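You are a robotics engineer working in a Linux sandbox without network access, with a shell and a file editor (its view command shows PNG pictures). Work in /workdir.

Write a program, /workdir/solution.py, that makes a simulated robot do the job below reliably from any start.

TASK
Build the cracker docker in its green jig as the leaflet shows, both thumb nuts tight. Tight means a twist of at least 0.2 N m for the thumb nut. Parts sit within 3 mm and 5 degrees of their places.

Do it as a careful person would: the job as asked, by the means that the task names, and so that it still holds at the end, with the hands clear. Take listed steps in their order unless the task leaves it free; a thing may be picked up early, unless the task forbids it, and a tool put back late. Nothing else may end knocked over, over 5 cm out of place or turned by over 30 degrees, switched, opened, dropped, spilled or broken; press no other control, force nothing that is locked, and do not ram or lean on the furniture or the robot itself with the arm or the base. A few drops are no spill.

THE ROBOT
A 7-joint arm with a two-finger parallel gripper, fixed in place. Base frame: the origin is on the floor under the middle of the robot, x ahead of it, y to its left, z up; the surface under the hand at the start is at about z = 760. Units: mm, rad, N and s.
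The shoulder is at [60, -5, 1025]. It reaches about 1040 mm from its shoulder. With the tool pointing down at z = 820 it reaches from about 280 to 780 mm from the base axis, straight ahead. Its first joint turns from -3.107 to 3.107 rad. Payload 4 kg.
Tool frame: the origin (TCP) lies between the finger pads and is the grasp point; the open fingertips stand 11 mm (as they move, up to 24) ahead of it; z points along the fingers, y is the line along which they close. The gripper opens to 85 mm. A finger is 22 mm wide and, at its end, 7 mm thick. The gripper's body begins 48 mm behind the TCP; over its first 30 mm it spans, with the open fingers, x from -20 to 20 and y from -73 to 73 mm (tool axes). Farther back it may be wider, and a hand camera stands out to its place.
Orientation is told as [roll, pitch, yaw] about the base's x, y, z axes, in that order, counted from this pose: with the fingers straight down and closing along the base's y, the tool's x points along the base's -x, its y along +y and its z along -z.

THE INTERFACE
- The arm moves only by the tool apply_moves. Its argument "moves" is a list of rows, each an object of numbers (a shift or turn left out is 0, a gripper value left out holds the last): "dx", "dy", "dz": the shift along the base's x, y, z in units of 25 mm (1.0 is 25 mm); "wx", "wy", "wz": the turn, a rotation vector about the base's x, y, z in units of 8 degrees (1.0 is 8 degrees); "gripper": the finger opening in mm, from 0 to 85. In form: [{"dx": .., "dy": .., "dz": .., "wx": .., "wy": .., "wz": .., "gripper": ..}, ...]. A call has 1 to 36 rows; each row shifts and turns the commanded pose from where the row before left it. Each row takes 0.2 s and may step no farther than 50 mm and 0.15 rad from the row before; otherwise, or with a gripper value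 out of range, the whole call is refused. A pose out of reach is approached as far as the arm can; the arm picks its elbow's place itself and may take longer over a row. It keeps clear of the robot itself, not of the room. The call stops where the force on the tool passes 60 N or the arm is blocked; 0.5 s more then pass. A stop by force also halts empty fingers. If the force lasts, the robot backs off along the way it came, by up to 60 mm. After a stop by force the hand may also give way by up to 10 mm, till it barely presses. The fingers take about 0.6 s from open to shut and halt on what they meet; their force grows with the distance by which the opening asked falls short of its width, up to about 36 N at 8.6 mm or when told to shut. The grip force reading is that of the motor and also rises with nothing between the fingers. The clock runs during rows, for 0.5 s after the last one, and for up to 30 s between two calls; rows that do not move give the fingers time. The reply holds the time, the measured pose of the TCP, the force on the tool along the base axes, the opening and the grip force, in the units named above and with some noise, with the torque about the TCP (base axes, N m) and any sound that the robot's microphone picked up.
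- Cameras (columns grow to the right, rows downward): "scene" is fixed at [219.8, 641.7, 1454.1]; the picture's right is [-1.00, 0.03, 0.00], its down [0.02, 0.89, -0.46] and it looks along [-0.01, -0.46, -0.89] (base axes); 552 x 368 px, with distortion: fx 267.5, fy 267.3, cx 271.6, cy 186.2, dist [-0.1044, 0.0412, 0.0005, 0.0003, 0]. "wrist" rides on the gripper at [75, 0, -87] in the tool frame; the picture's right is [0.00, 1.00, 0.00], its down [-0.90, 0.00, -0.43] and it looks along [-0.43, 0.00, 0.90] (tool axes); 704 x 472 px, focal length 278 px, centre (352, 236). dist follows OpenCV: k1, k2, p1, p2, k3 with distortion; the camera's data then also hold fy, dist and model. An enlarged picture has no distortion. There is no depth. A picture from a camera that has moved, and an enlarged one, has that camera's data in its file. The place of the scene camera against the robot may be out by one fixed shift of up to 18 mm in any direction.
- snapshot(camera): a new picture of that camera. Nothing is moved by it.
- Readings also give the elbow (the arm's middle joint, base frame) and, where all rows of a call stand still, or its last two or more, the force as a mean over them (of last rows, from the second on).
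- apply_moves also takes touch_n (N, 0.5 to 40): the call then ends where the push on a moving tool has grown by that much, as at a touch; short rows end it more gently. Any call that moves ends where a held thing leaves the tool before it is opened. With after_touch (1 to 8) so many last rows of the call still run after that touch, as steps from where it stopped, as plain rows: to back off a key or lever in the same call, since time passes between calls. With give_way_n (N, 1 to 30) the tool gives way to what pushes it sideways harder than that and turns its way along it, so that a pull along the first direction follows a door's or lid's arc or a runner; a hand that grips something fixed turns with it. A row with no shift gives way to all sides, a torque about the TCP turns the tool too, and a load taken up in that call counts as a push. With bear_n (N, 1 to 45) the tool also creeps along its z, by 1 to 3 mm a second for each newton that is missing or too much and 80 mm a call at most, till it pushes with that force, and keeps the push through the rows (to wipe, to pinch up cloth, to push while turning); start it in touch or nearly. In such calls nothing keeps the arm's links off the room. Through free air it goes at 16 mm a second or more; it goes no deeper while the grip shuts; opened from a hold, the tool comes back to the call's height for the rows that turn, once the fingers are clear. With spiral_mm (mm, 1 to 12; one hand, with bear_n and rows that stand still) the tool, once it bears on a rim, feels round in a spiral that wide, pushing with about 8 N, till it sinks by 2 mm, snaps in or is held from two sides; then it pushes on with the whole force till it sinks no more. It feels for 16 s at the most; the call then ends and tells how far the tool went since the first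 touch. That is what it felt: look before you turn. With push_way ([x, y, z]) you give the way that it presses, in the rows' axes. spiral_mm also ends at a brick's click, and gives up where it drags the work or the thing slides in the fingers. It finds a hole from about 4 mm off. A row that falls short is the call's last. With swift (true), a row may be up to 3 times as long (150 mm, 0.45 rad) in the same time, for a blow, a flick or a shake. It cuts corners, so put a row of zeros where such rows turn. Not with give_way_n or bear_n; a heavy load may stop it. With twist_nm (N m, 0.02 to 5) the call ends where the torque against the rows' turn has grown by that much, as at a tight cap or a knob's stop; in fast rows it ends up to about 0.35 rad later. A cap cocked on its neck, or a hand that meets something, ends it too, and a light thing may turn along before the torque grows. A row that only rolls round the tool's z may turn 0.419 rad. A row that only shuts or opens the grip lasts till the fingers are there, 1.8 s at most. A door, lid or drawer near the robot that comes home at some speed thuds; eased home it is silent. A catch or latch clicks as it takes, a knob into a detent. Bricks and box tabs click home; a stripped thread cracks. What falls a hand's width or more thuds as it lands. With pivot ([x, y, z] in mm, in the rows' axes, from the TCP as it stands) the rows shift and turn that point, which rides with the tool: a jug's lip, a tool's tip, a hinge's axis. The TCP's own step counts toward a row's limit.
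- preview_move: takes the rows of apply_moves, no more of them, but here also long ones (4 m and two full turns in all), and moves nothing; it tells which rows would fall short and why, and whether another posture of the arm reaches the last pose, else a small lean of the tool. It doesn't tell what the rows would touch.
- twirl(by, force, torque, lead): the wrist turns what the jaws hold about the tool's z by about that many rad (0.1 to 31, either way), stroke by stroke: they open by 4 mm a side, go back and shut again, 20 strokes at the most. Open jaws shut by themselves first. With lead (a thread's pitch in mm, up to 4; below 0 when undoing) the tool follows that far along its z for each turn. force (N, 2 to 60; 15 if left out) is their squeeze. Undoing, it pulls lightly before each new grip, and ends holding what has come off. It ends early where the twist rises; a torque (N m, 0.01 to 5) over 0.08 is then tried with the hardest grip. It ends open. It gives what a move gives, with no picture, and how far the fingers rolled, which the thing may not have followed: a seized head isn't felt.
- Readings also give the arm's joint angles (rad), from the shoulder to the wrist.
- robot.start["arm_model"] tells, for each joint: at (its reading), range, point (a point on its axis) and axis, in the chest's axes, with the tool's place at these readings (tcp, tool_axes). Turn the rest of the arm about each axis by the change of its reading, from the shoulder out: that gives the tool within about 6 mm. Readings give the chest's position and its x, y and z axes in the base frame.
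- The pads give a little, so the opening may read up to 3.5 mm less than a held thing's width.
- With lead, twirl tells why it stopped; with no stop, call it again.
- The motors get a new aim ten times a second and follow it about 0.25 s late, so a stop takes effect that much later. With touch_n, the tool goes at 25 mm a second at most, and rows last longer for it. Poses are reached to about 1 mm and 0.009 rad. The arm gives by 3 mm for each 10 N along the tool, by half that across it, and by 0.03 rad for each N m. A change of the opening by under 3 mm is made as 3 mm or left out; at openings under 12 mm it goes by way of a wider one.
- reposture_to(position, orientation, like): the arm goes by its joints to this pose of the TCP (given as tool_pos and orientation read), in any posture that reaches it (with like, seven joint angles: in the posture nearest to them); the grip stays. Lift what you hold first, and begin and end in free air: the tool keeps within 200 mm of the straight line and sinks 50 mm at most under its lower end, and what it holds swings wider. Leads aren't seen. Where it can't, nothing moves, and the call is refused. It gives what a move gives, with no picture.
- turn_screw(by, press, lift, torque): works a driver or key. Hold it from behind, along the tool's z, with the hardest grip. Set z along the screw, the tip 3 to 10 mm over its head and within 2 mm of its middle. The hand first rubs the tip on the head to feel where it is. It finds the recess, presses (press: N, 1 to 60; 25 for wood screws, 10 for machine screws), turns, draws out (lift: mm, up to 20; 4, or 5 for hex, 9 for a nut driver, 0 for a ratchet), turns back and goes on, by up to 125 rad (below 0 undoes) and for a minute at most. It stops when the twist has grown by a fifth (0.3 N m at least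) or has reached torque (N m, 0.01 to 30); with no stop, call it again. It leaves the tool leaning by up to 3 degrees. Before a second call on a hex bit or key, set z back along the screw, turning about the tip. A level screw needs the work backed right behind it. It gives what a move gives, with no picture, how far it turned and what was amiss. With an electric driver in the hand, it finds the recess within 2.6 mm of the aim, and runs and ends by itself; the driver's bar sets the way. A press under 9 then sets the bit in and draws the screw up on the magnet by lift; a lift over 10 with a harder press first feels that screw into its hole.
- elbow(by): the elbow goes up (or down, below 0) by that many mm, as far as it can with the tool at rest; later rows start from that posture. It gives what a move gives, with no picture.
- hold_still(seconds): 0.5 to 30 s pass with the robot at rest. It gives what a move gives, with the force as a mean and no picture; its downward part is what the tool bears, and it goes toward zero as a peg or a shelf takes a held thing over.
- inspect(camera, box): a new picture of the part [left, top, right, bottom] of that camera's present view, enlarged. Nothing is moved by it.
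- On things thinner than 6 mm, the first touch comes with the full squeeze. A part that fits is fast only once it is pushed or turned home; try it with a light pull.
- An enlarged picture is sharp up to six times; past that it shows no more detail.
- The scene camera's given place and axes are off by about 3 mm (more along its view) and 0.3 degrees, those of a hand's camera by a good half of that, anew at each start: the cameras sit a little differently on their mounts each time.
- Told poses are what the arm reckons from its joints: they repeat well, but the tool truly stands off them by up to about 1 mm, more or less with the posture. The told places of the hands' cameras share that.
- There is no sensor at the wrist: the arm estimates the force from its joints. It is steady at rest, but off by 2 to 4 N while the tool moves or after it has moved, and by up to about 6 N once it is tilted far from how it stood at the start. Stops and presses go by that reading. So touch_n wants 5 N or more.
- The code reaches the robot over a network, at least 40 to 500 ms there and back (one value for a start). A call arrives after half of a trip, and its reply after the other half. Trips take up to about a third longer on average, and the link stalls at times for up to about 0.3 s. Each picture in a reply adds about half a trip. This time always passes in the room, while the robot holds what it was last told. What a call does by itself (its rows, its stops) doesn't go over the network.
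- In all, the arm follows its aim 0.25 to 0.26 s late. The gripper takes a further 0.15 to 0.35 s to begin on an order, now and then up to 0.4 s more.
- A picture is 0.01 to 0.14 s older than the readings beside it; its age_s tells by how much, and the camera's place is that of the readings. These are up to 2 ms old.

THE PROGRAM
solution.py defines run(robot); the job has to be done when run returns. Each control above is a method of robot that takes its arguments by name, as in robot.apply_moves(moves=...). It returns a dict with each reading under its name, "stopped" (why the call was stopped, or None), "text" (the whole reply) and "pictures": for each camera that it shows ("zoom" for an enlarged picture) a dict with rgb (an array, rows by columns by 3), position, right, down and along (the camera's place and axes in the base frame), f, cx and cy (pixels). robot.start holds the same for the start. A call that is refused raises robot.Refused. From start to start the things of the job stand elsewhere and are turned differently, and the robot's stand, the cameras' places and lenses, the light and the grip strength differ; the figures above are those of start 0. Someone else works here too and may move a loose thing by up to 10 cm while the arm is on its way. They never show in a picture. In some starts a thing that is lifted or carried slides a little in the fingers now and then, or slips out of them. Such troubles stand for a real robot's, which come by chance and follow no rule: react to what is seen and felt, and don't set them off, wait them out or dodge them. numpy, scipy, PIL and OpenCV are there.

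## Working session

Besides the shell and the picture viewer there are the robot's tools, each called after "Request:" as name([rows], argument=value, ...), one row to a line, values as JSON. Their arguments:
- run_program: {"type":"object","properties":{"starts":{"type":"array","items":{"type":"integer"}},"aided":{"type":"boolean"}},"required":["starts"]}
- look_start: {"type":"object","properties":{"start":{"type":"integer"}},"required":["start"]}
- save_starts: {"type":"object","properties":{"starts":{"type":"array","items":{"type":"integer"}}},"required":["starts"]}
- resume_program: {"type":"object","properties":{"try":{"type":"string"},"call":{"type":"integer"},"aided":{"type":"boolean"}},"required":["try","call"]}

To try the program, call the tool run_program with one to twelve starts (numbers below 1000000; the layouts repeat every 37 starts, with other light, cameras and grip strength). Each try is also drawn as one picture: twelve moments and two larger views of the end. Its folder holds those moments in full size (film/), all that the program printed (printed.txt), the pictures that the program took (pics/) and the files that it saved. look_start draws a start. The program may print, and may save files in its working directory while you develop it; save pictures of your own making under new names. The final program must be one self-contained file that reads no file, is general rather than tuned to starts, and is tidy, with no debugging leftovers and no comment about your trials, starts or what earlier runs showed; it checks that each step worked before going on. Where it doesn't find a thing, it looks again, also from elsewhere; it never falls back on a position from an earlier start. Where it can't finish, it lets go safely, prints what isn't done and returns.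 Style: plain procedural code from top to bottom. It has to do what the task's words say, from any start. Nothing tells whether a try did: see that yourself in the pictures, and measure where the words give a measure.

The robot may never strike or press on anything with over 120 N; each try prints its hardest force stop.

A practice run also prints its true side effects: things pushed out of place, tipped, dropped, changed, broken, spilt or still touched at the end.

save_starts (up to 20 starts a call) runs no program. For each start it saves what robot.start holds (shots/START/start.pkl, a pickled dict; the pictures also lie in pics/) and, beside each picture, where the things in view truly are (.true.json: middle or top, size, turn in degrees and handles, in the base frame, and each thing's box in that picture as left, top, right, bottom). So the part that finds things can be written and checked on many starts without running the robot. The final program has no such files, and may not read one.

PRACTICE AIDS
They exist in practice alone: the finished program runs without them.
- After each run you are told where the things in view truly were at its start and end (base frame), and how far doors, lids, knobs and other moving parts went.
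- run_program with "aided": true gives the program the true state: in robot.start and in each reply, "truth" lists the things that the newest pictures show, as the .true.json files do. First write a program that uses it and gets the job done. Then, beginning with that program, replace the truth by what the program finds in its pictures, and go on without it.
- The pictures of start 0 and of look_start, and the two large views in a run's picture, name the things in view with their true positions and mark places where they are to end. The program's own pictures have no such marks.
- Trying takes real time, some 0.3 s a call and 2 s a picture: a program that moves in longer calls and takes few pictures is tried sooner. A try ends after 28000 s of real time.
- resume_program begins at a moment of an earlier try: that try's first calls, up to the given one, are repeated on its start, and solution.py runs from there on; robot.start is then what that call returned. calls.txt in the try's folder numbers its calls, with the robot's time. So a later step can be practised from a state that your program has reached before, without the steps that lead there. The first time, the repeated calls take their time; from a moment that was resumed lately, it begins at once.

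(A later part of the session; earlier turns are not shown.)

```bash
cd /workdir && cat src/4_build.py; cat src/8_drop.py; cat src/9_debug.py
```

```text
# ---------------------------------------------------------------- planning a grip

HOVER, PAD, SPARE = 55.0, 22.0, 12.0
MOST_LEAN = 1.0
AROUND = np.radians(np.arange(-180, 180, 20))


def fingertip(opening):
    """How far the fingertips stand ahead of the TCP."""
    return np.sqrt(57.5 ** 2 - (opening / 2 - 5.7) ** 2) - 33


def wide_for(kind):
    return min(85.0, PARTS[kind]["width"] + SPARE)


def grip_pose(kind, origin, heading, lean, floor=-np.inf):
    """The tool's pose with the pads centred on a part, and their lowest corner clear of the floor."""
    part, axes, slant = PARTS[kind], hand(heading, lean), abs(lean)
    low = max(origin[2] - part["tips"], floor + 1.5)
    rise = origin[2] - part["pads"] - low
    back = rise * np.tan(slant)
    ahead = min(rise / max(np.tan(slant), 1e-6), PAD / np.cos(slant) - back)
    way = 1 if lean >= 0 else -1
    corner = np.r_[origin[:2], low] - way * (ahead - back) / 2 * level(heading)
    return corner + axes @ (way * PAD / 2, 0, -fingertip(part["width"])), axes


def upper_end(thing, heading):
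    """The way along a toppled thing's axis that points toward heading."""
    axis = thing["axes"][:, 2]
    return axis if axis @ level(heading) > 0 else -axis


def pick_pose(thing, heading, lean):
    """The tool's pose on a thing. heading and lean count in the thing's axes, unless it has toppled."""
    kind, origin, part = thing["kind"], thing["position"], PARTS[thing["kind"]]
    tip, underside = fingertip(part["width"]), origin[2] - part["thick"]
    if tilt_of(thing["axes"]) > TOPPLED:
        axes = hand(heading, lean)
        spot = centre_of(kind, origin, thing["axes"]) + (part["thick"] / 2 - part["pads"]) * upper_end(thing, heading)
        position = spot - (tip - 9) * axes[:, 2]
    else:
        floor = underside if underside > TABLE + 18 and not tilt_of(thing["axes"]) else TABLE + TRAY_FLOOR
        position, axes = grip_pose(kind, np.zeros(3), heading, lean, min(underside, floor) - origin[2])
        position, axes = placed(position, origin, thing["axes"]), thing["axes"] @ axes
    if tilt_of(thing["axes"]):
        corners = [(x, y * wide_for(kind) / 2, tip) for x in (-PAD / 2, PAD / 2) for y in (-1, 1)]
        position = position + max(0.0, TABLE + TRAY_FLOOR + 1 - placed(corners, position, axes)[:, 2].min()) * UP
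    return position, axes


def crowding(obstacles, position, axes, opening):
    """How near the hand comes to these cylinders and the table: 0 with room to spare, from 1 on it may touch."""
    tip = fingertip(opening)
    finger = [(0, tip), (7, tip), (9, tip - 20), (22, tip - 38), (32, -48), (30, -78)]
    fingers = [(x * (1 if z > -15 else 1.8), side * (opening / 2 + out), z)
               for x in (-11, 0, 11) for side in (-1, 1) for out, z in finger]
    body = [(x, y, -48) for x in (-20, 20) for y in (-30, -10, 10, 30)]
    body += [(x, y, -85) for x in (-60, 85) for y in (-20, 0, 20)]
    body += [(*46 * level(angle)[:2], z) for angle in np.arange(12) * np.pi / 6 for z in range(-105, -320, -35)]
    points = placed(fingers + body, position, axes)[:, None]
    gaps = np.maximum(np.linalg.norm(points[..., :2] - obstacles[:, :2], axis=2) - obstacles[:, 3],
                      points[..., 2] - obstacles[:, 2])
    return max(0.0, (8 - gaps.min(initial=points[len(fingers):, 0, 2].min() - TABLE - 12)) / 6) ** 2


def pick_cost(work, thing, heading, lean):
    position, axes = pick_pose(thing, heading, lean)
    obstacles = np.vstack([cylinders(work, thing)] + work["snags"])
    awkward = 0.02 * abs(wrist_roll(position, axes)) + 25 * axes[2, 1] ** 2 + max(0.0, axes[2, 2] + 0.8)
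    return (strain(position, axes) + strain(position + HOVER * UP, axes) + awkward
            + crowding(obstacles, position, axes, wide_for(thing["kind"])))


def on_site(work, x, height):
    return placed((x, 0, height), work["site"]["position"], work["site"]["axes"])


def carry_height(kind):
    """How high a part's origin is carried."""
    return (TABLE + 75 if kind == "frame" else CLEAR) + PARTS[kind]["thick"]


def stand_off(work, step, plan):
    """Where the part's origin waits while the camera looks past it at its place."""
    kind, x, _ = step
    aside = spin(yaw_of(work["site"]["axes"]) + plan["turn"]) @ (-50, 38 * plan["side"], 0)
    return np.r_[(on_site(work, x, 0) + aside)[:2], carry_height(kind)]


def plan_grip(work, step, things):
    """Chooses among these things, and how to hold it, so that the arm has an easy reach at both ends."""
    kind, x, seat = step
    part, yaw, plans = PARTS[kind], yaw_of(work["site"]["axes"]), []
    turns = np.radians(part["turns"]) if part["turns"] else [bearing(work["site"]["position"]) + 2.3 - yaw]
    for rank, lean in enumerate(np.radians(part["leans"])):
        ends, starts = [], []
        for turn in turns:
            for side in (1, -1):
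                plan = dict(lean=lean, turn=turn, side=side)
                waiting = stand_off(work, step, plan)
                origins = (waiting, np.r_[on_site(work, x, 0)[:2], waiting[2]], on_site(work, x, seat))
                cost = sum(strain(*grip_pose(kind, origin, yaw + turn, lean)) for origin in origins)
                ends.append((cost + 0.03 * abs(np.sin(turn)) + 1e-4 * apart(waiting, SHOULDER), plan))
        for thing in things:
            way = (UP if tilt_of(thing["axes"]) else level(bearing(thing["position"]))) @ thing["axes"]
            headings = np.arctan2(way[1], way[0]) + AROUND if kind in ROUND else turns
            starts += [(pick_cost(work, thing, heading, lean), thing, heading) for heading in headings]
        if kind in ROUND:
            starts = [min(starts, key=lambda start: start[0])]
        plans += [(first + last + 0.15 * rank, dict(plan, thing=thing, heading=heading))
                  for first, thing, heading in starts for last, plan in ends
                  if kind in ROUND or abs(wrap(heading - plan["turn"])) < 0.01]
    return min(plans, key=lambda item: item[0])[1]


def plan_standing_up(work, thing):
    """Chooses a grip on a toppled thing from which more lean turns it upright, or as far that way as can be."""
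    axis, plans = thing["axes"][:, 2], []
    ways = AROUND if axis[2] < -0.85 else [0] if thing["kind"] == "thumb nut" else [0, np.pi]
    for heading in np.arctan2(axis[1], axis[0]) + np.array(ways):
        tilt = np.arccos((axis if thing["kind"] == "thumb nut" else upper_end(thing, heading))[2])
        for lean in (-0.56, -0.42, -0.28, -0.14, 0.0):
            cost = pick_cost(work, thing, heading, lean) + max(0.0, lean + tilt - MOST_LEAN) + 0.1 * abs(lean)
            plans.append((cost, dict(thing=thing, heading=heading, lean=lean, stand=min(lean + tilt, MOST_LEAN))))
    return min(plans, key=lambda item: item[0])[1]


# ---------------------------------------------------------------- picking up
# work["held"] is the plan of the part in the fingers, with its place and axes in the tool frame.

def holding(work):
    return bool(work["held"]) and abs(work["reply"]["opening"] - PARTS[work["held"]["kind"]]["width"]) < 6


def held_pose(work):
    return placed(work["held"]["place"], work["position"], work["axes"]), work["axes"] @ work["held"]["axes"]


def keep_held_pose(work, position, axes):
    work["held"].update(place=(position - work["position"]) @ work["axes"], axes=work["axes"].T @ axes)


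def look_again(work, thing, doubt):
    """Measures a known thing anew. Tells whether it still lies as it was thought to."""
    seen = examine(work, thing["kind"], [(thing["position"], thing["axes"])], doubt)
    if not seen or abs(tilt_of(seen["axes"]) - tilt_of(thing["axes"])) > 0.3:
        return False
    thing.update(seen)
    return True


def reach_for(work, plan):
    """Brings the open fingers round the plan's thing. Tells whether they are there and it is between them."""
    thing, opening = plan["thing"], wide_for(plan["thing"]["kind"])
    set_fingers(work, opening)
    position, axes = pick_pose(thing, plan["heading"], plan["lean"])
    if not (travel(work, position + HOVER * UP, axes, CLEAR + 20) and look_again(work, thing, 15)):
        return False
    position, axes = pick_pose(thing, plan["heading"], plan["lean"])
    if not move(work, position + (HOVER - 10) * UP, axes):
        return False
    if not feel(work, position, axes):
        tips = [(0, side * (opening / 2 + 3), fingertip(opening) - 6) for side in (-1, 1)]
        work["snags"].append(np.c_[placed(tips, work["position"], axes), (5, 5)])
        move(work, work["position"] + 2 * UP)
    return np.linalg.norm(work["position"] - position) < 7 and look_again(work, thing, 4)


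def take(work, plan):
    """Grips the plan's thing and lifts it. Tells whether it is in the fingers."""
    thing, kind = plan["thing"], plan["thing"]["kind"]
    forget(work, thing)
    if not reach_for(work, plan):
        return False
    set_fingers(work, 0)
    work["held"] = dict(plan, kind=kind)
    if not holding(work):
        set_fingers(work, wide_for(kind))
        return False
    planned = pick_pose(thing, plan["heading"], plan["lean"])[1]
    keep_held_pose(work, thing["position"], planned @ hand(0 if kind in ROUND else plan["heading"], plan["lean"]).T)
    work["held"]["place"][1] = 0.0
    return move(work, work["position"] + HOVER * UP, pace=12.0) and holding(work)


def let_go(work):
    """Opens the fingers and takes the hand straight up."""
    set_fingers(work, wide_for(work["held"]["kind"]))
    work["held"] = None
    feel(work, work["position"] + 15 * UP)
    move(work, np.r_[work["position"][:2], max(work["position"][2], CLEAR + 20)], pace=25.0)


def set_down(work, lean):
    """Sets the held part on a free spot of a tray, with the hand at that lean, and lets go."""
    kind, obstacles, poses = work["held"]["kind"], cylinders(work), []
    for spot in work["spots"]:
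        room = min((apart(spot, other) - other[3] for other in obstacles), default=99) - PARTS[kind]["bulk"][0]
        origin = np.r_[spot[:2], TABLE + TRAY_FLOOR + PARTS[kind]["thick"]]
        for roll in (1.4, -1.4, 0.8, -0.8):
            position, axes = grip_pose(kind, origin, bearing(spot) + roll, lean)
            cost = strain(position, axes) + crowding(obstacles, position, axes, wide_for(kind)) + max(0, 20 - room)
            poses.append((cost + 0.1 / abs(roll) + 2e-4 * apart(spot, work["position"]), position, axes))
    _, position, axes = min(poses, key=lambda pose: pose[0])
    travel(work, position + 35 * UP, axes, CLEAR + 20 + PARTS[kind]["thick"])
    feel(work, position - 15 * UP, axes)
    if holding(work):
        move(work, work["position"] + 1.5 * UP)
    let_go(work)


def pick_up(work, step):
    """One attempt to take the step's part; a toppled one is only stood up. Tells whether it is ready in the fingers."""
    things = find(work, step[0])
    standing = [thing for thing in things if tilt_of(thing["axes"]) <= TOPPLED]
    if standing:
        return take(work, plan_grip(work, step, standing))
    plan = plan_standing_up(work, things[0])
    take(work, plan)
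    if holding(work):
        set_down(work, plan["stand"])
    return False


def measure_held(work):
    """Finds how the part sits in the fingers now. Tells whether it was seen."""
    kind = work["held"]["kind"]
    position, axes = held_pose(work)
    pic = photo_of(work, kind, position, axes, 10)
    hinge = work["axes"][:, 1]
    slack = (2, 2, 3, 0.05, 0.01, 0.01) if kind == "frame" else (2, 2, 3, 0.01, 0.05, 0.002 if kind in ROUND else 0.02)
    share, *pose = match(pic, kind, [position], 3, [axes], slack)
    if share < 0.7:
        turns = [Rotation.from_rotvec(angle * hinge).as_matrix() @ axes for angle in (0, -0.07, 0.07, -0.15, 0.15)]
        slid = match(pic, kind, [position - drop * UP for drop in (0, 3, 6, 9, 12)], 9, turns, slack)
        if slid[0] > share + 0.07:
            share, *pose = slid
    if share > 0.45:
        keep_held_pose(work, *pose)
    return share > 0.45


# ---------------------------------------------------------------- putting in place

def measure_site(work, step):
    """Measures the jig, or the studs of the frame in it, from where the hand now is. Tells whether it was seen."""
    site = work["site"]
    kind, x, height = ("jig", 0.0, 0.0) if not work["done"] else ("studs", 0.0, STUD_TOP)
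    if work["done"] and STEPS[work["done"] - 1][0] == "thumb nut":
        kind, x = "stud", step[1]
    guess = on_site(work, x, height)
    pic = photo_of(work, kind, guess, site["axes"], 14)
    slack = ON_ITS_LEVEL if kind == "stud" else (3, 3, 2, 0.001, 0.001, 0.03)
    share, position, axes = match(pic, kind, [guess], 6, yaws_about(kind, site["axes"], 2, 0.5), slack)
    if share < 0.5 or abs(position[2] - guess[2]) > 4:
        return False
    site["axes"] = spin(yaw_of(axes))
    site["position"] = position - site["axes"] @ (x, 0, height)
    return True


def relocate_site(work):
    """Looks for the jig anew, from higher up."""
    for thing in [thing for thing in work["things"] if thing["kind"] == "jig"]:
        forget(work, thing)
    move(work, within_reach(work["position"] + 60 * UP, work["axes"]))
    scan(work, ["jig"])
    work["site"] = dict(find(work, "jig")[0])


def pose_for(work, origin, yaw):
    """The tool's pose that stands the held part upright with its origin there."""
    axes = spin(yaw) @ work["held"]["axes"].T
    return origin - axes @ work["held"]["place"], axes


def mouth_error(work, x):
    """How far the held part's underside is from the rod's axis."""
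    position, axes = held_pose(work)
    return (on_site(work, x, 0) - position + PARTS[work["held"]["kind"]]["thick"] * axes[:, 2]) * (1, 1, 0)


def height_on_site(work):
    return held_pose(work)[0][2] - work["site"]["position"][2]


def lower_to(work, x, height, steer=True):
    """Lowers the held part along its rod. Tells whether its top came down to that height."""
    feel(work, work["position"] + steer * mouth_error(work, x) + (height - height_on_site(work)) * UP)
    return height_on_site(work) < height + 2.5


def bring_over(work, step):
    """Brings the held part right over its place. Tells whether it is there."""
    kind, x, _ = step
    held = work["held"]
    for _ in range(3):
        yaw = yaw_of(work["site"]["axes"]) + (held["turn"] if kind in ROUND else 0)
        position, axes = pose_for(work, stand_off(work, step, held), yaw)
        if not (travel(work, position, axes, position[2]) and holding(work)):
            return False
        if measure_site(work, step):
            break
        relocate_site(work)
    else:
        raise RuntimeError("the place for the " + kind + " can't be made out")
    if not measure_held(work):
        return False
    yaw = yaw_of(work["site"]["axes"]) + (held["turn"] if kind in ROUND else 0)
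    height = (0 if kind == "frame" else STUD_TOP) + PARTS[kind]["thick"] + 14
    return move(work, *pose_for(work, on_site(work, x, height), yaw), pace=15.0) and holding(work)


def release_height(work, step):
    """How far down the hand can follow the part before the rod's end meets the palm."""
    kind, _, seat = step
    passes_palm = -work["axes"][2, 2] < np.cos(0.43)
    lowest_tool = STUD_TOP - (102 if passes_palm else 43)
    tool_over_part = work["position"][2] - held_pose(work)[0][2]
    return seat - 1.0 if kind == "frame" else max(seat - 1.0, lowest_tool - tool_over_part)


def steer_anew(work, step):
    """Eases a wheel that has caught on the axle's shoulder, and measures it against the stud that shows in its bore."""
    move(work, work["position"] + 3 * UP)
    guess = on_site(work, step[1], STUD_TOP)
    pic = photo_of(work, "stud", guess, work["site"]["axes"], 8)
    share, position, _ = match(pic, "stud", [guess], 2, [work["site"]["axes"]], ON_ITS_LEVEL)
    if share > 0.5 and measure_held(work):
        work["site"]["position"] = work["site"]["position"] + (position - guess) * (1, 1, 0)


def slide_on(work, step):
    """Lowers the held part onto its rod or into the pocket, feeling for the hole where it catches."""
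    kind, x, _ = step
    thick, goal = PARTS[kind]["thick"], release_height(work, step)
    tops = [0] if kind == "frame" else [STUD_TOP] if kind == "cheek plate" else [STUD_TOP, STUD_TOP - STUD_LENGTH]
    down = all(lower_to(work, x, top + thick + 3) for top in tops) and lower_to(work, x, goal)
    if not down and holding(work):
        if x == AXLE and height_on_site(work) < STUD_TOP + thick - 8:
            steer_anew(work, step)
        else:
            move(work, work["position"] + 6 * UP)
            measure_held(work)
        down = lower_to(work, x, height_on_site(work)) and lower_to(work, x, goal)
    if not down and holding(work):
        note(work, work["robot"].apply_moves(moves=[{"dz": 0.0}] * 3, bear_n=8, spiral_mm=4, push_way=[0, 0, -1]))
        if holding(work) and height_on_site(work) > goal + 1:
            lower_to(work, x, goal, False)
    return holding(work) and height_on_site(work) < goal + 3


def press_home(work, step):
    """Pushes the handle down with a fingertip on each side of the post. Tells whether it went all the way."""
    _, x, seat = step
    position, axes = on_site(work, x, seat + fingertip(19)), hand(yaw_of(work["site"]["axes"]))
    set_fingers(work, 19)
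    if move(work, position + 75 * UP, axes):
        move(work, position - 0.5 * UP, axes, pace=5.0, touch_n=18)
    home = work["position"][2] < position[2] + 3
    move(work, work["position"] + 8 * UP)
    set_fingers(work, wide_for("handle"))
    move(work, position + 95 * UP, pace=15.0)
    return home


def is_seated(work, step):
    """Whether a picture shows the step's part in its place; a second one is taken from the side."""
    kind, x, seat = step
    position, axes = on_site(work, x, seat), work["site"]["axes"]
    for _ in range(2):
        pic = photo_of(work, kind, position, axes, 8)
        share, found, turned = match(pic, kind, [position], 3, yaws_about(kind, axes, 3), (2, 2, 3, 0.02, 0.02, 0.03))
        if share > 0.4 and np.linalg.norm(found - position) < 4 and colour_fits(pic, kind, found, turned):
            return True
        move(work, within_reach(work["position"] + 20 * UP + 30 * work["axes"][:, 1], work["axes"]))
    return False


# ---------------------------------------------------------------- the thumb nuts

def start_nut(work, step):
    """Sets the held nut on its stud and gives it most of a turn, so that it stays when the fingers open."""
    x, landed = step[1], STUD_TOP + PARTS["thumb nut"]["thick"] - 0.5
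    lower_to(work, x, landed + 4)
    lower_to(work, x, landed - 1.5)
    if not (holding(work) and measure_held(work)):
        return False
    if np.linalg.norm(mouth_error(work, x)) > 1.6 or abs(height_on_site(work) - landed) > 3:
        return False
    pivot = [float(v) for v in held_pose(work)[0] - work["position"]]
    note(work, work["robot"].apply_moves(moves=[{"wz": -1.0}] * 33, bear_n=5, push_way=[0, 0, -1], pivot=pivot))
    return holding(work)


def tighten(work, step, height):
    """Runs the nut whose top is about that high on its stud down till it is tight. Tells whether it is."""
    kind, x, seat = step
    nut, stops = on_site(work, x, height), 0
    set_fingers(work, wide_for(kind))
    work["held"] = None
    for _ in range(9):
        pic = photo_of(work, kind, nut, work["site"]["axes"], 8)
        share, nut, _ = match(pic, kind, [nut, nut - 3 * UP], 5, [work["site"]["axes"]], LYING_FLAT)
        if share < 0.5 or apart(nut, on_site(work, x, 0)) > 4 or stops >= 2:
            break
        move(work, *grip_pose(kind, nut, heading_of(work["axes"]), 0.0), pace=5.0)
        reply = note(work, work["robot"].twirl(by=31, force=20, torque=0.4, lead=1.25))
        stops = stops + 1 if "torque" in (reply["stopped"] or "") else 0
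    move(work, work["position"] + 40 * UP, pace=15.0)
    return stops >= 2 and share >= 0.5 and nut[2] < on_site(work, x, seat)[2] + 2.5


def check_nut(work, step):
    """Goes back to a nut and makes sure that it is still tight."""
    kind, x, seat = step
    position, axes = grip_pose(kind, on_site(work, x, seat), bearing(work["site"]["position"]), 0.0)
    if not (travel(work, position + 25 * UP, axes, position[2] + 35) and tighten(work, step, seat + 1)):
        raise RuntimeError("the first thumb nut isn't found tight")


# ---------------------------------------------------------------- the job

def put_on(work, step):
    """Takes the part from over its place down to it and lets go. Tells whether it is in its place."""
    kind = step[0]
    if not (start_nut if kind == "thumb nut" else slide_on)(work, step) and holding(work):
        return False
    if kind == "thumb nut":
        in_place = tighten(work, step, STUD_TOP + PARTS[kind]["thick"] - 1.5)
    else:
        let_go(work)
        in_place = (kind != "handle" or press_home(work, step)) and is_seated(work, step)
    if not in_place:
        work["fallen"].add(kind)
        survey(work, [kind])
        if lacking(work, kind) > 0:
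            raise RuntimeError(f"the {kind} is neither home nor lying about")
    return in_place


def fit_part(work, step):
    """Fetches the step's part and puts it in its place, trying anew where that fails."""
    kind, work["snags"] = step[0], []
    for _ in range(12):
        if (holding(work) or pick_up(work, step)) and bring_over(work, step) and put_on(work, step):
            return
        if holding(work):
            move(work, work["position"] + (carry_height(kind) - held_pose(work)[0][2]) * UP, pace=10.0)
        else:
            look_around(work, kind)
    raise RuntimeError(f"the {kind} can't be put in its place")


def run(robot):
    work = begin(robot)
    try:
        survey(work, list(PARTS))
        work["spots"] = [thing["position"] for thing in work["things"]
                         if PARTS[thing["kind"]]["rest"] == TRAY_FLOOR + PARTS[thing["kind"]]["thick"]]
        calibrate(work)
        work["site"] = dict(find(work, "jig")[0])
        for step in STEPS:
            fit_part(work, step)
            work["done"] += 1
        check_nut(work, STEPS[-2])
        print("The docker is built and both thumb nuts are tight.")
    except (RuntimeError, robot.Refused) as trouble:
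        print(f"Not finished: {trouble}. Parts not fitted:", [step[0] for step in STEPS[work["done"]:]])
        if holding(work):
            set_down(work, work["held"]["lean"])
    move(work, within_reach(np.r_[work["position"][:2], LOOKOUT - 30], work["axes"]))


_take = take
def take(work, plan):
    if "drops" not in DBG:
        DBG["rng"] = rng = np.random.default_rng(int(abs(work["position"][0] * 100)))
        DBG["drops"] = [int(i) for i in rng.choice([1, 3, 5, 7, 9], 2, replace=False)] + [int(rng.choice([2, 4, 6, 8])), 10, 12, int(rng.choice([11, 13])), 14, 14, 15]
    rng, ok = DBG["rng"], _take(work, plan)
    if ok and "stand" not in plan and work["done"] in DBG["drops"]:
        DBG["drops"].remove(work["done"])
        h = rng.choice([55, 55, 95, 135]); kind = work["held"]["kind"]
        rot = Rotation.from_rotvec(rng.normal(0, 0.06, 3) * (1, 1, 0)).as_matrix()
        axes = rot @ work["axes"]
        if kind == "thumb nut" and rng.random() < 0.7: axes = hand(heading_of(axes), 1.0); h = min(h, 95)
        move(work, work["position"] + (h - 55) * UP + np.r_[rng.normal(0, 4, 2), 0], axes)
        set_fingers(work, wide_for(kind)); set_fingers(work, 0)
        log("DROP", kind, h, work["position"])
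        return False
    return ok


# ================= debugging wrappers (not part of the final program)
import os, time
SKIP = False
np.set_printoptions(precision=1, suppress=True, linewidth=200)
DBG = dict(n=0, work=None, lines=[], t0=time.time())
def log(*a):
    w = DBG["work"]
    open("log.txt", "a").write("%6.1f " % (w["reply"]["t"] if w else 0) + " ".join(str(x) for x in a) + "\n")
def _wrap(name, after):
    inner = globals()[name]
    def outer(*a, **k):
        r = inner(*a, **k); after(r, *a, **k); return r
    globals()[name] = outer
def _begin(r, robot): DBG["work"] = r
_wrap("begin", _begin)
import inspect as I
def _draw(pic, kind, sh, p, A, who):
    DBG["n"] += 1
    im = np.ascontiguousarray(pic["rgb"][:, :, ::-1])
    for u, v in project(pic, placed(outline(kind, pic, p, A), p, A)) - .5:
        if abs(u) < 3000 and abs(v) < 3000: cv2.circle(im, (int(u * 8), int(v * 8)), 8, (255, 0, 255), -1, cv2.LINE_AA, 3)
    cv2.putText(im, "%d %s %.2f %s" % (DBG["n"], kind, sh, who), (5, 40), 0, .6, (0, 255, 255), 2)
    cv2.imwrite("m%03d.jpg" % DBG["n"], im)
def _match(r, pic, kind, guesses, doubt, turns, slack):
    if slack == LYING_ANYHOW: return
    sh, p, A = r
    who = "<".join(f.function for f in I.stack()[2:8] if f.function not in ("outer", "seen_flat"))[:40]
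    _draw(pic, kind, sh, p, A, who)
    log("  m%03d" % DBG["n"], who, kind, "%.2f" % sh, p, "d", p - guesses[0], "rot", Rotation.from_matrix(turns[0].T @ A).as_rotvec(degrees=True))
_wrap("match", _match)
def _best(r, pic, kind, found, count, slack):
    if count == 6:
        _draw(pic, kind, *r, "anyhow")
        log("  m%03d" % DBG["n"], "anyhow", kind, "%.2f" % r[0], centre_of(kind, r[1], r[2]), "tilt %.0f" % np.degrees(tilt_of(r[2])), is_credible(pic, kind, *r))
    if count == 1 and r[0] > .6: log("  flipped share %.2f" % r[0])
_wrap("best_fit", _best)
def _stand(r, work, thing): log("STAND", thing["kind"], thing["position"], "tilt %.0f" % np.degrees(tilt_of(thing["axes"])), {k: round(np.degrees(r[k])) for k in ("heading", "lean", "stand")}, "cost %.2f" % pick_cost(work, thing, r["heading"], r["lean"]))
_wrap("plan_standing_up", _stand)
def _note(r, work, reply):
    odd = [l[:150] for l in reply["text"].split("\n") if l.startswith(("sound", "heard", "out of", "fingers rolled")) or "sound" in l or "thud" in l]
    if reply["stopped"] or np.linalg.norm(reply["contact_force"]) > 14: odd.append(str(reply["stopped"]).replace("the force on the tool changed by as much as was asked", "TOUCH")[:60])
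    if odd: log("  !", odd, work["position"], "op", reply["opening"], "F", reply["contact_force"])
_wrap("note", _note)
def _move(r, work, position, *a, **k):
    if not r and not work["reply"]["stopped"]: log("  move failed", position, "err", work["position"] - position, work["reply"]["joint angles"], "F", work["reply"]["contact_force"])
_wrap("move", _move)
def _lower(r, work, x, height, steer=True):
    log("  lower", round(height, 1), "got %.1f" % height_on_site(work), "mouth", mouth_error(work, x), "F", work["reply"]["contact_force"], "op", work["reply"]["opening"])
_wrap("lower_to", _lower)
def _plan(r, work, step, things):
    log("STEP", work["done"], step, r["thing"]["position"], "tilt %.0f" % np.degrees(tilt_of(r["thing"]["axes"])), "lean %.0f turn %.0f side %d heading %.0f" % (np.degrees(r["lean"]), np.degrees(r["turn"]), r["side"], np.degrees(r["heading"])), "real %.0f" % (time.time() - DBG["t0"]))
_wrap("plan_grip", _plan)
def _res(name):
    def f(r, work, *a, **k): log(" ", name, r, "op", work["reply"]["opening"], "q", work["reply"]["joint angles"], "elbow z", work["reply"]["elbow"][2])
    _wrap(name, f)
for _n in ("take", "set_down", "bring_over", "start_nut", "tighten", "press_home", "steer_anew"): _res(_n)
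def _cal(r, work): log("lens error", work["lens error"], [(t["kind"], t["position"].round()) for t in work["things"]])
_wrap("calibrate", _cal)

if SKIP:
    def tighten(work, step, height):
        set_fingers(work, 38); work["held"] = None
        move(work, work["position"] + 40 * UP, pace=15.0)
        return True
```

```bash
cd /workdir && ls runs | tail -15; grep -h "anyhow sleeve" runs/020_*/log.txt | awk '{print $5,$NF}' | sort | uniq -c | awk '{printf "%s:%s(%s) ", $2,$3,$1}'; echo; for s in 19 31 34; do echo == $s; grep -n "anyhow sleeve\|STAND\|DROP sleeve" runs/020_start$s/log.txt | cut -c1-150 | head -40; done; cat tools/dr.py tools/tf.py
```

```text
019_start18
019_start4
019_start6
020_start19
020_start20
020_start21
020_start22
020_start23
020_start24
020_start29
020_start31
020_start33
020_start34
020_start35
020_start36
0.17:False(1) 0.23:False(1) 0.27:False(2) 0.33:False(1) 0.37:False(1) 0.39:False(1) 0.41:False(1) 0.43:False(2) 0.44:False(2) 0.45:False(2) 0.46:False(1) 0.47:False(1) 0.48:False(2) 0.51:False(1) 0.52:False(1) 0.54:False(1) 0.55:False(2) 0.56:False(1) 0.58:False(3) 0.59:False(1) 0.61:True(2) 0.63:True(3) 0.64:True(1) 0.65:True(5) 0.66:True(2) 0.67:True(4) 0.68:True(2) 0.69:True(2) 0.71:True(2) 0.72:True(1) 0.73:True(2) 0.74:True(2) 0.75:True(1) 0.82:True(4) 0.83:True(7) 0.84:True(2) 0.85:True(7) 0.86:True(4) 0.87:True(6) 0.88:True(8) 0.89:True(8) 0.90:True(9) 0.91:True(16) 0.92:True(10) 0.93:True(6) 0.94:True(5) 0.95:True(5) 0.96:True(3) 0.97:True(4) 
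== 19
201: 570.7 DROP sleeve 55 [560.6 129.3 873.2]
202: 577.2   m128 anyhow sleeve 0.64 [569.1  77.2 776.5] tilt 85 True
204: 600.5   m129 anyhow sleeve 0.91 [513.9 174.4 789.3] tilt 0 True
206: 605.1   m131 anyhow sleeve 0.88 [513.4 174.4 788.1] tilt 0 True
228: 679.8 STAND sleeve [547.3  89.4 778.6] tilt 85 {'heading': 151, 'lean': -32, 'stand': 53} cost 0.04
229: 691.5   m141 anyhow sleeve 0.47 [575.2  68.7 776.6] tilt 86 False
231: 702.6   m142 anyhow sleeve 0.67 [566.5  74.7 778.5] tilt 86 True
232: 702.6 STAND sleeve [546.9  90.1 780.1] tilt 86 {'heading': 142, 'lean': -32, 'stand': 54} cost 0.04
233: 731.0   m143 anyhow sleeve 0.44 [582.   59.  779.7] tilt 90 False
235: 741.8   m144 anyhow sleeve 0.69 [564.8  73.2 777.7] tilt 88 True
236: 741.8 STAND sleeve [547.1  90.9 778.6] tilt 88 {'heading': 135, 'lean': -32, 'stand': 56} cost 0.04
237: 769.1   m145 anyhow sleeve 0.45 [582.1  56.4 777. ] tilt 86 False
239: 779.7   m146 anyhow sleeve 0.67 [573.3  84.2 777.8] tilt 88 True
240: 779.7 STAND sleeve [555.6  66.5 778.6] tilt 88 {'heading': -135, 'lean': -32, 'stand': 56} cost 0.04
241: 809.8   m147 anyhow sleeve 0.43 [559.9  87.5 778.5] tilt 89 False
243: 820.9   m148 anyhow sleeve 0.67 [565.4  75.2 776. ] tilt 85 True
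244: 820.9 STAND sleeve [547.8  92.8 778.1] tilt 85 {'heading': 135, 'lean': -32, 'stand': 53} cost 0.04
245: 848.9   m149 anyhow sleeve 0.46 [581.4  59.6 776.7] tilt 86 False
247: 859.6   m150 anyhow sleeve 0.75 [546.6 104.6 774.2] tilt 84 True
248: 859.6 STAND sleeve [560.7 125.  776.7] tilt 84 {'heading': 55, 'lean': -32, 'stand': 52} cost 0.01
249: 886.5   m151 anyhow sleeve 0.61 [543.3 102.4 775.5] tilt 88 True
250: 891.0   m152 anyhow sleeve 0.55 [543.  102.3 774.9] tilt 90 False
252: 899.9   m153 anyhow sleeve 0.82 [543.7 103.8 775.7] tilt 82 True
253: 899.9 STAND sleeve [531.5  82.3 779.3] tilt 82 {'heading': -120, 'lean': -24, 'stand': 57} cost 0.04
254: 929.4   m154 anyhow sleeve 0.59 [546.5 106.9 778. ] tilt 83 False
256: 939.9   m155 anyhow sleeve 0.66 [565.5  72.3 779.1] tilt 91 True
257: 939.9 STAND sleeve [546.   88.1 778.8] tilt 91 {'heading': 141, 'lean': -32, 'stand': 57} cost 0.04
258: 970.0   m156 anyhow sleeve 0.48 [581.3  59.4 779. ] tilt 89 False
260: 980.9   m157 anyhow sleeve 0.65 [566.3  74.1 776.9] tilt 85 True
261: 980.9 STAND sleeve [545.2  87.3 779.2] tilt 85 {'heading': 148, 'lean': -32, 'stand': 53} cost 0.04
262:1008.8   m158 anyhow sleeve 0.45 [558.2  76.1 777.3] tilt 85 False
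264:1019.7   m159 anyhow sleeve 0.65 [575.   82.6 778.7] tilt 89 True
265:1019.7 STAND sleeve [557.3  64.9 779.3] tilt 89 {'heading': -135, 'lean': -32, 'stand': 57} cost 0.04
266:1046.7   m160 anyhow sleeve 0.37 [567.2  93.7 779.2] tilt 88 False
268:1057.4   m161 anyhow sleeve 0.63 [574.5  82.6 778.3] tilt 90 True
269:1057.4 STAND sleeve [556.9  64.8 778.2] tilt 90 {'heading': -135, 'lean': -32, 'stand': 57} cost 0.04
270:1084.2   m162 anyhow sleeve 0.41 [567.4  93.8 779.5] tilt 90 False
272:1095.3   m163 anyhow sleeve 0.65 [566.5  75.2 775.8] tilt 83 True
273:1095.3 STAND sleeve [545.4  88.3 778.7] tilt 83 {'heading': 148, 'lean': -32, 'stand': 51} cost 0.04
274:1123.0   m164 anyhow sleeve 0.43 [574.   65.4 776.5] tilt 81 False
== 31
198: 707.9 DROP sleeve 135 [520.  173.5 953.2]
199: 715.0   m126 anyhow sleeve 0.85 [486.7 201.5 775.1] tilt 85 True
201: 741.9   m127 anyhow sleeve 0.88 [472.8 225.1 790.4] tilt 1 True
203: 747.6   m129 anyhow sleeve 0.83 [472.1 225.4 788.6] tilt 1 True
234: 879.9 STAND sleeve [462.  204.7 777.5] tilt 85 {'heading': 173, 'lean': -32, 'stand': 52} cost 0.05
235: 894.8   m145 anyhow sleeve 0.90 [487.2 201.6 773.6] tilt 90 True
236: 900.6   m146 anyhow sleeve 0.82 [487.5 201.4 774. ] tilt 90 True
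240: 937.2   m147 anyhow sleeve 0.91 [470.2 225.1 789.8] tilt 7 True
242: 964.0   m148 anyhow sleeve 0.92 [472.2 227.7 789.2] tilt 0 True
244: 969.8   m150 anyhow sleeve 0.86 [471.9 227.6 788.7] tilt 0 True
247: 981.4 DROP sleeve 55 [472.  223.  873.5]
248: 989.3   m152 anyhow sleeve 0.87 [486.4 173.  780.5] tilt 93 True
249: 989.3 STAND sleeve [497.6 195.3 779.3] tilt 93 {'heading': 243, 'lean': -32, 'stand': 55} cost 0.04
250:1020.4   m153 anyhow sleeve 0.58 [485.9 174.  781. ] tilt 92 False
252:1033.0   m154 anyhow sleeve 0.73 [584.3 -48.6 777.7] tilt 84 True
253:1033.0 STAND sleeve [565.8 -65.3 780.1] tilt 84 {'heading': -138, 'lean': -32, 'stand': 52} cost 0.04
254:1063.6   m155 anyhow sleeve 0.17 [572.2 -62.8 777.1] tilt 84 False
256:1076.0   m156 anyhow sleeve 0.71 [602.6 -78.7 775.9] tilt 83 True
257:1076.0 STAND sleeve [620.  -60.9 778.7] tilt 83 {'heading': 45, 'lean': -32, 'stand': 51} cost 0.01
258:1103.1   m157 anyhow sleeve 0.27 [593.6 -78.2 775.8] tilt 84 False
260:1113.3   m158 anyhow sleeve 0.63 [836.2  28.7 775.1] tilt 79 True
261:1113.3 STAND sleeve [853.5  11.3 779.9] tilt 79 {'heading': 135, 'lean': -32, 'stand': 57} cost 0.04
262:1143.5   m159 anyhow sleeve 0.33 [842.4  42.1 776.9] tilt 78 False
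266:1151.5   m160 anyhow sleeve 0.68 [794.1  -5.4 781. ] tilt 97 True
267:1151.5 STAND sleeve [812.6  11.1 778. ] tilt 97 {'heading': 222, 'lean': -32, 'stand': 51} cost 0.04
273:1179.9   m161 anyhow sleeve 0.65 [621.9  33.9 777. ] tilt 88 True
274:1179.9 STAND sleeve [639.   15.7 777.9] tilt 88 {'heading': -47, 'lean': -24, 'stand': 57} cost 0.01
278:1210.2   m162 anyhow sleeve 0.48 [597.2 -35.  778.9] tilt 88 False
279:1210.2   m163 anyhow sleeve 0.61 [881.5 175.2 778.4] tilt 88 True
280:1210.2 STAND sleeve [898.2 156.6 779.3] tilt 88 {'heading': 132, 'lean': -32, 'stand': 57} cost 8.28
284:1244.9   m164 anyhow sleeve 0.65 [778.9 175.6 777.1] tilt 86 True
285:1244.9 STAND sleeve [795.6 157.1 778.7] tilt 86 {'heading': -48, 'lean': 0, 'stand': 57} cost 8.65
289:1279.8   m165 anyhow sleeve 0.51 [887.3 178.4 773.1] tilt 76 False
290:1279.8   m166 anyhow sleeve 0.72 [830.5 247.7 777.1] tilt 86 True
291:1279.8 STAND sleeve [811.  263.3 778.9] tilt 86 {'heading': 141, 'lean': -32, 'stand': 54} cost 1.83
295:1312.8   m167 anyhow sleeve 0.68 [829.7 243.4 778.3] tilt 88 True
296:1312.8 STAND sleeve [812.9 261.9 779.1] tilt 88 {'heading': 132, 'lean': -32, 'stand': 56} cost 5.16
300:1344.5   m168 anyhow sleeve 0.71 [831.3 242.2 777.9] tilt 89 True
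== 34
294: 869.4 DROP sleeve 55 [528.9 140.5 873.6]
295: 877.5   m173 anyhow sleeve 0.90 [576.6 113.2 786.6] tilt 1 True
298: 902.5   m175 anyhow sleeve 0.39 [505.1 169.3 786.8] tilt 3 False
301: 910.0   m177 anyhow sleeve 0.85 [525.9 137.2 787.8] tilt 0 True
304: 937.0   m179 anyhow sleeve 0.92 [576.6 113.  789.4] tilt 1 True
306: 942.6   m181 anyhow sleeve 0.89 [576.  113.  788.6] tilt 0 True
342:1089.8   m199 anyhow sleeve 0.93 [525.9 137.2 788.9] tilt 0 True
344:1095.3   m201 anyhow sleeve 0.87 [525.7 136.9 788.6] tilt 0 True
348:1106.4 DROP sleeve 95 [525.2 132.9 913.2]
349:1113.3   m203 anyhow sleeve 0.73 [447.5 375.3 778.6] tilt 88 True
350:1113.3 STAND sleeve [422.6 373.4 779.7] tilt 88 {'heading': 4, 'lean': -8, 'stand': 57} cost 11.32
353:1146.1   m204 anyhow sleeve 0.58 [314.4 249.9 778.3] tilt 90 False
354:1146.1   m205 anyhow sleeve 0.63 [349.4 214.8 778.3] tilt 91 True
355:1146.1 STAND sleeve [331.5 232.3 778. ] tilt 91 {'heading': 316, 'lean': -32, 'stand': 57} cost 0.02
356:1176.4   m206 anyhow sleeve 0.23 [337.6 212.9 778.1] tilt 92 False
358:1186.8   m207 anyhow sleeve 0.91 [511.2 171.2 774.7] tilt 81 True
359:1186.8 STAND sleeve [504.  194.9 778.7] tilt 81 {'heading': 107, 'lean': -24, 'stand': 57} cost 0.02
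360:1212.6   m208 anyhow sleeve 0.93 [510.1 171.2 778.6] tilt 79 True
361:1217.8   m209 anyhow sleeve 0.85 [510.2 170.  778.5] tilt 80 True
365:1250.8   m210 anyhow sleeve 0.55 [289.3 390.1 776.4] tilt 85 False
366:1250.8   m211 anyhow sleeve 0.89 [522.6 152.6 774.6] tilt 89 True
367:1250.8 STAND sleeve [512.9 175.6 775. ] tilt 89 {'heading': 113, 'lean': -32, 'stand': 57} cost 0.03
368:1281.5   m212 anyhow sleeve 0.83 [523.  152.3 773.9] tilt 90 True
369:1287.0   m213 anyhow sleeve 0.88 [523.2 152.1 774.1] tilt 90 True
373:1320.5   m214 anyhow sleeve 0.82 [520.1 161.2 777.4] tilt 87 True
374:1320.5 STAND sleeve [507.5 182.7 778.7] tilt 87 {'heading': 120, 'lean': -32, 'stand': 55} cost 0.03
375:1348.4   m215 anyhow sleeve 0.74 [520.4 162.7 776. ] tilt 88 True
376:1353.5   m216 anyhow sleeve 0.88 [522.  160.1 774. ] tilt 90 True
380:1387.4   m217 anyhow sleeve 0.92 [502.5 154.4 776.1] tilt 86 True
381:1387.4 STAND sleeve [490.4 176.1 778. ] tilt 86 {'heading': 119, 'lean': -32, 'stand': 54} cost 0.03
382:1415.1   m218 anyhow sleeve 0.69 [503.5 153.1 774.6] tilt 87 True
383:1420.4   m219 anyhow sleeve 0.44 [506.9 147.  773.6] tilt 87 False
385:1431.5   m220 anyhow sleeve 0.91 [502.7 153.9 776.2] tilt 88 True
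386:1431.5 STAND sleeve [515.1 132.2 776.9] tilt 88 {'heading': -60, 'lean': -32, 'stand': 56} cost 0.02
387:1458.7   m221 anyhow sleeve 0.91 [502.3 154.4 773.8] tilt 90 True
389:1466.1   m222 anyhow sleeve 0.94 [502.  155.2 773.8] tilt 90 True
393:1503.3   m223 anyhow sleeve 0.96 [549.6 144.6 788.9] tilt 6 True
395:1528.5   m224 anyhow sleeve 0.89 [551.7 146.4 789.1] tilt 1 True
397:1533.9   m226 anyhow sleeve 0.88 [551.6 145.8 788.3] tilt 0 True
462:1782.5 STAND thumb nut [712.3 -18.5 778.2] tilt 88 {'heading': -115, 'lean': -32, 'stand': 56} cost 0.03
import pickle, glob, numpy as np
def shots():
    out=[]
    for f in sorted(glob.glob('/workdir/runs/019_start*/drops.pkl')):
        for s in pickle.load(open(f,'rb')):
            s['run']=f.split('/')[-2][4:]; out.append(s)
    return out
if __name__=='__main__':
    for i,s in enumerate(shots()):
        t=s['truth']
        print(i,s['run'],s['kind'],s['view'],np.round(t['centre'],0),t['size'],'yaw',t.get('yaw', t.get('turn')),'tilt',t['tilt'],t['foot_top_z'])
    print(t)
import sys,time,cv2,numpy as np
sys.path.insert(0,'tools')
from dr import shots
from mont import mont
exec(open('src/1_vision.py').read()); exec(open('src/2_arm.py').read()); exec(open('src/3_find.py').read())
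np.set_printoptions(precision=1,suppress=True,linewidth=200)
def tipped(way, tilt): return Rotation.from_rotvec(tilt*level(way+np.pi/2)).as_matrix()
def fallen_poses(kind):
    tilts={"sleeve":[(90,6)],"thumb nut":[(44,30),(90,15),(180,360)]}.get(kind,[(18,45)])
    return [np.eye(3)]+[tipped(np.radians(w),np.radians(t)) for t,gap in tilts for w in range(0,180 if kind=="sleeve" else 360,gap)]
ANY=(3,3,8,0.25,0.25,0.002)
def exam(pic,kind,c,doubt):
    h=PARTS[kind]['thick']/2
    res=[]
    for A in fallen_poses(kind):
        r=match(pic,kind,[c+h*A[:,2]],doubt,[A],ANY)
        res.append(r)
    res.sort(key=lambda r:-r[0])
    res=[fit(pic,outline(kind,pic,p,A),p,A,ANY) for _,p,A in res[:6]]
    res.sort(key=lambda r:-r[0])
    return res
def draw(pic,kind,p,A,txt):
    im=np.ascontiguousarray(pic['rgb'][:,:,::-1])
    for u,v in project(pic,placed(outline(kind,pic,p,A),p,A))-.5: cv2.circle(im,(int(u*8),int(v*8)),12,(255,0,255),-1,cv2.LINE_AA,3)
    cv2.putText(im,txt,(5,30),0,.9,(0,255,255),2); return cv2.resize(im,None,fx=.5,fy=.5,interpolation=cv2.INTER_AREA)
if __name__=='__main__':
    S=shots(); rng=np.random.default_rng(0); ims=[]
    for i,s in enumerate(S):
        if s['view'] not in sys.argv[1].split(',') or s['kind'] not in ROUND: continue
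        t=s['truth']; k=s['kind']; c=np.array(t['centre'],float); g=np.r_[c[:2]+rng.uniform(-4,4,2),775]
        t0=time.time(); res=exam(s['pic'],k,g,8); sh,p,A=res[0]
        cen=p-PARTS[k]['thick']/2*A[:,2]; tilt=np.degrees(np.arccos(A[2,2]))
        other=[r for r in res if abs(r[2][:,2]@A[:,2])<.97]
        print(i,k,s['view'],'%.2f'%sh,'tilt %.0f/%d'%(tilt,t['tilt']),'way %.0f'%np.degrees(np.arctan2(A[1,2],A[0,2])),cen-c,'2nd %.2f'%(other[0][0] if other else 0),'%.1fs'%(time.time()-t0))
        ims.append(draw(s['pic'],k,p,A,'%d %.2f'%(i,sh)))
    mont(ims[:24],4,'/tmp/a.png')
```

```bash
cd /workdir && for d in runs/020_*; do echo "$d steer $(grep -c steer_anew $d/log.txt) spiral $(grep -c spiral $d/calls.txt) lines $(wc -l < $d/log.txt)"; done; grep -h -B7 -A4 "  steer_anew None" runs/020_start20/log.txt runs/020_start24/log.txt | cut -c1-170 | head -60
```

```text
runs/020_start19 steer 0 spiral 0 lines 276
runs/020_start20 steer 0 spiral 0 lines 343
runs/020_start21 steer 0 spiral 0 lines 219
runs/020_start22 steer 3 spiral 0 lines 340
runs/020_start23 steer 0 spiral 0 lines 376
runs/020_start24 steer 15 spiral 0 lines 341
runs/020_start29 steer 9 spiral 0 lines 318
runs/020_start31 steer 0 spiral 0 lines 300
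runs/020_start33 steer 7 spiral 0 lines 413
runs/020_start34 steer 18 spiral 0 lines 523
runs/020_start35 steer 0 spiral 0 lines 48
runs/020_start36 steer 3 spiral 0 lines 381
 211.6   bring_over True op 47.6 q [1.077, 0.639, -0.063, 1.353, 0.538, 1.375, -2.086] elbow z 1362.9
 213.2   lower 168.0 got 167.6 mouth [ 0.2 -0.4 -0. ] F [-0.4, -1.7, 0.8] op 47.6
 214.8   lower 153.0 got 153.4 mouth [-0.7 -0.4 -0. ] F [-0.6, -0.2, 0.4] op 47.6
 216.2   ! ['stopped in row 3: TOUCH; the commanded pose now lies on the '] [406.8 374.9 937.2] op 47.6 F [-1.8, -1.4, 1.6]
 216.2   lower 36.4 got 150.0 mouth [-0.7 -0.7 -0. ] F [-1.8, -1.4, 1.6] op 47.6
 218.2   m059 steer_anew<slide_on<put_on<fit_part<run stud 0.92 [410.  369.5 925.6] d [ 0.2 -0.2  0. ] rot [ 0. -0.  0.]
 218.2   m060 measure_held<steer_anew<slide_on<put_on< pin drum 0.83 [410.8 370.9 934.1] d [-0.1  0.   0. ] rot [ 0.  -0.3  0. ]
 218.2   steer_anew None op 47.6 q [1.08, 0.67, -0.052, 1.386, 0.541, 1.318, -2.115] elbow z 1355.0
 220.2   lower 153.5 got 153.1 mouth [ 0.5  0.6 -0. ] F [-1.8, -0.4, 0.9] op 47.6
 226.0   lower 36.4 got 34.9 mouth [ 0.5  1.1 -0. ] F [-0.1, -2.0, 0.4] op 47.6
 232.5   m061 is_seated<put_on<fit_part<run<<module><_ pin drum 0.79 [409.6 369.2 808.4] d [-0.4 -0.4 -2.1] rot [-0.  -0.1  0. ]
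 232.5 STEP 3 ('fluted wheel', -30.0, 40) [179.1 606.3 783. ] tilt 0 lean 30 turn 0 side -1 heading 39 real 396
--
 262.4   bring_over True op 52.0 q [1.08, 0.646, -0.04, 1.367, 0.51, 1.344, -2.068] elbow z 1360.9
 264.0   lower 158.0 got 157.6 mouth [-0.   0.1 -0. ] F [-0.7, -0.5, -1.0] op 52.0
 265.5   lower 143.0 got 143.0 mouth [-0.5 -0.1 -0. ] F [-0.3, 0.8, 0.2] op 52.0
 266.8   ! ['stopped in row 3: TOUCH; the commanded pose now lies on the '] [406.  374.9 927.4] op 52.0 F [-0.6, 0.5, 0.6]
 266.8   lower 39.0 got 140.6 mouth [-0.1 -0.6 -0. ] F [-0.6, 0.5, 0.6] op 52.0
 268.8   m066 steer_anew<slide_on<put_on<fit_part<run stud 0.84 [409.9 369.4 925.4] d [ 0.1 -0.1  0. ] rot [-0. -0. -0.]
 268.8   m067 measure_held<steer_anew<slide_on<put_on< fluted wheel 0.75 [410.5 370.7 923.5] d [ 0.  -0.   0.4] rot [-0.  -0.5 -0. ]
 268.8   steer_anew None op 52.0 q [1.086, 0.679, -0.031, 1.396, 0.515, 1.286, -2.096] elbow z 1353.0
 270.8   lower 143.0 got 143.3 mouth [ 0.9  0.9 -0. ] F [-1.0, -0.8, -0.4] op 52.0
 276.0   lower 39.0 got 39.6 mouth [ 0.6  1.3 -0. ] F [-1.1, -1.9, 2.2] op 52.0
 282.5   m068 is_seated<put_on<fit_part<run<<module><_ fluted wheel 0.71 [409.8 369.4 819.9] d [-0.1 -0.  -0.6] rot [-0.  -0.1 -0. ]
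 282.5 STEP 4 ('pin drum', -30.0, 60) [244.2 556.8 784. ] tilt 0 lean 30 turn 0 side -1 heading 32 real 470
--
 357.7   bring_over True op 51.6 q [1.129, 0.642, 0.031, 1.381, 0.487, 1.318, -2.058] elbow z 1362.2
 359.2   lower 158.0 got 157.5 mouth [ 0.4 -0.4 -0. ] F [-0.1, -0.9, -0.1] op 51.6
 360.8   lower 143.0 got 143.5 mouth [-1.   0.3 -0. ] F [-0.2, -1.9, -0.4] op 51.6
 362.2   ! ['stopped in row 3: TOUCH; the commanded pose now lies on the '] [406.9 374.8 926.9] op 51.6 F [-0.1, -1.7, 0.2]
 362.2   lower 69.0 got 140.3 mouth [-0.9 -0.3 -0. ] F [-0.1, -1.7, 0.2] op 51.6
 364.1   m078 steer_anew<slide_on<put_on<fit_part<run stud 0.86 [409.8 369.5 925.6] d [-0.  -0.2  0. ] rot [ 0. -0. -0.]
 364.1   m079 measure_held<steer_anew<slide_on<put_on< fluted wheel 0.74 [411.  370.6 923.3] d [-0.   0.   0.1] rot [-0.  -0.4 -0. ]
 364.1   steer_anew None op 51.6 q [1.131, 0.674, 0.038, 1.412, 0.49, 1.26, -2.084] elbow z 1354.0
 366.1   lower 142.6 got 143.7 mouth [ 0.1  1.  -0. ] F [0.5, -1.7, 0.1] op 51.6
 370.1   lower 69.0 got 69.2 mouth [ 0.4  0.6 -0. ] F [-1.2, -4.1, 2.8] op 51.6
 376.6   m080 is_seated<put_on<fit_part<run<<module><_ fluted wheel 0.70 [409.5 370.  849.3] d [-0.3  0.5 -1.3] rot [-0. -0. -0.]
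 376.6 STEP 6 ('pin drum', -30.0, 90) [116.4 523.6 784. ] tilt 0 lean 30 turn 0 side -1 heading 44 real 614
--
 406.9   bring_over True op 48.4 q [1.152, 0.632, 0.068, 1.367, 0.469, 1.335, -2.033] elbow z 1364.1
 408.5   lower 168.0 got 168.1 mouth [-0.1 -0.2 -0. ] F [-1.6, -1.8, 0.3] op 48.4
 410.2   lower 153.0 got 152.4 mouth [ 0.3  0.1 -0. ] F [-1.5, -1.6, -0.6] op 48.4
 411.7   ! ['stopped in row 3: TOUCH; the commanded pose now lies on the '] [405.6 374.7 937. ] op 48.4 F [-0.3, -1.3, -1.7]
 411.7   lower 89.0 got 150.3 mouth [ 0.  -0.6 -0. ] F [-0.3, -1.3, -1.7] op 48.4
 413.6   m085 steer_anew<slide_on<put_on<fit_part<run stud 0.94 [409.9 369.5 925.6] d [0.2 0.  0. ] rot [ 0. -0.  0.]
 413.6   m086 measure_held<steer_anew<slide_on<put_on< pin drum 0.82 [410.1 370.7 933.9] d [0.  0.  0.1] rot [ 0.  -0.7  0. ]
 413.6   steer_anew None op 48.4 q [1.145, 0.661, 0.049, 1.403, 0.49, 1.279, -2.082] elbow z 1356.1
 415.7   lower 153.3 got 153.3 mouth [ 0.1  1.  -0. ] F [-0.3, -0.9, -1.9] op 48.4
 419.3   lower 89.0 got 89.2 mouth [ 0.4  0.8 -0. ] F [0.4, -3.9, 2.4] op 48.4
 425.4   m087 is_seated<put_on<fit_part<run<<module><_ pin drum 0.71 [409.8 370.1 869. ] d [-0.1  0.6 -1.6] rot [ 0. -0.  0.]
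 425.4 STEP 7 ('fluted wheel', -30.0, 100) [181.6 474.2 783. ] tilt 0 lean 30 turn 0 side -1 heading 36 real 694
--
 454.8   bring_over True op 51.2 q [1.15, 0.639, 0.075, 1.377, 0.454, 1.314, -2.035] elbow z 1362.2
 456.4   lower 158.0 got 157.8 mouth [ 0.1  0.1 -0. ] F [-0.9, -2.4, -0.9] op 51.2
 458.0   lower 143.0 got 142.6 mouth [ 0.1 -0.1 -0. ] F [-0.8, -2.1, -0.5] op 51.2
 459.4   ! ['stopped in row 3: TOUCH; the commanded pose now lies on the '] [405.7 375.2 927.7] op 51.2 F [-1.5, -2.1, 0.5]
 459.4   lower 99.0 got 140.5 mouth [ 0.  -0.6 -0. ] F [-1.5, -2.1, 0.5] op 51.2
 461.4   m092 steer_anew<slide_on<put_on<fit_part<run stud 0.86 [409.8 369.7 925.7] d [ 0.2 -0.  -0. ] rot [ 0. -0.  0.]
 461.4   m093 measure_held<steer_anew<slide_on<put_on< fluted wheel 0.72 [410.  371.2 923.4] d [ 0.  0. -0.] rot [ 0.  -0.3  0. ]
 461.4   steer_anew None op 51.2 q [1.154, 0.672, 0.08, 1.408, 0.456, 1.255, -2.063] elbow z 1353.9
```

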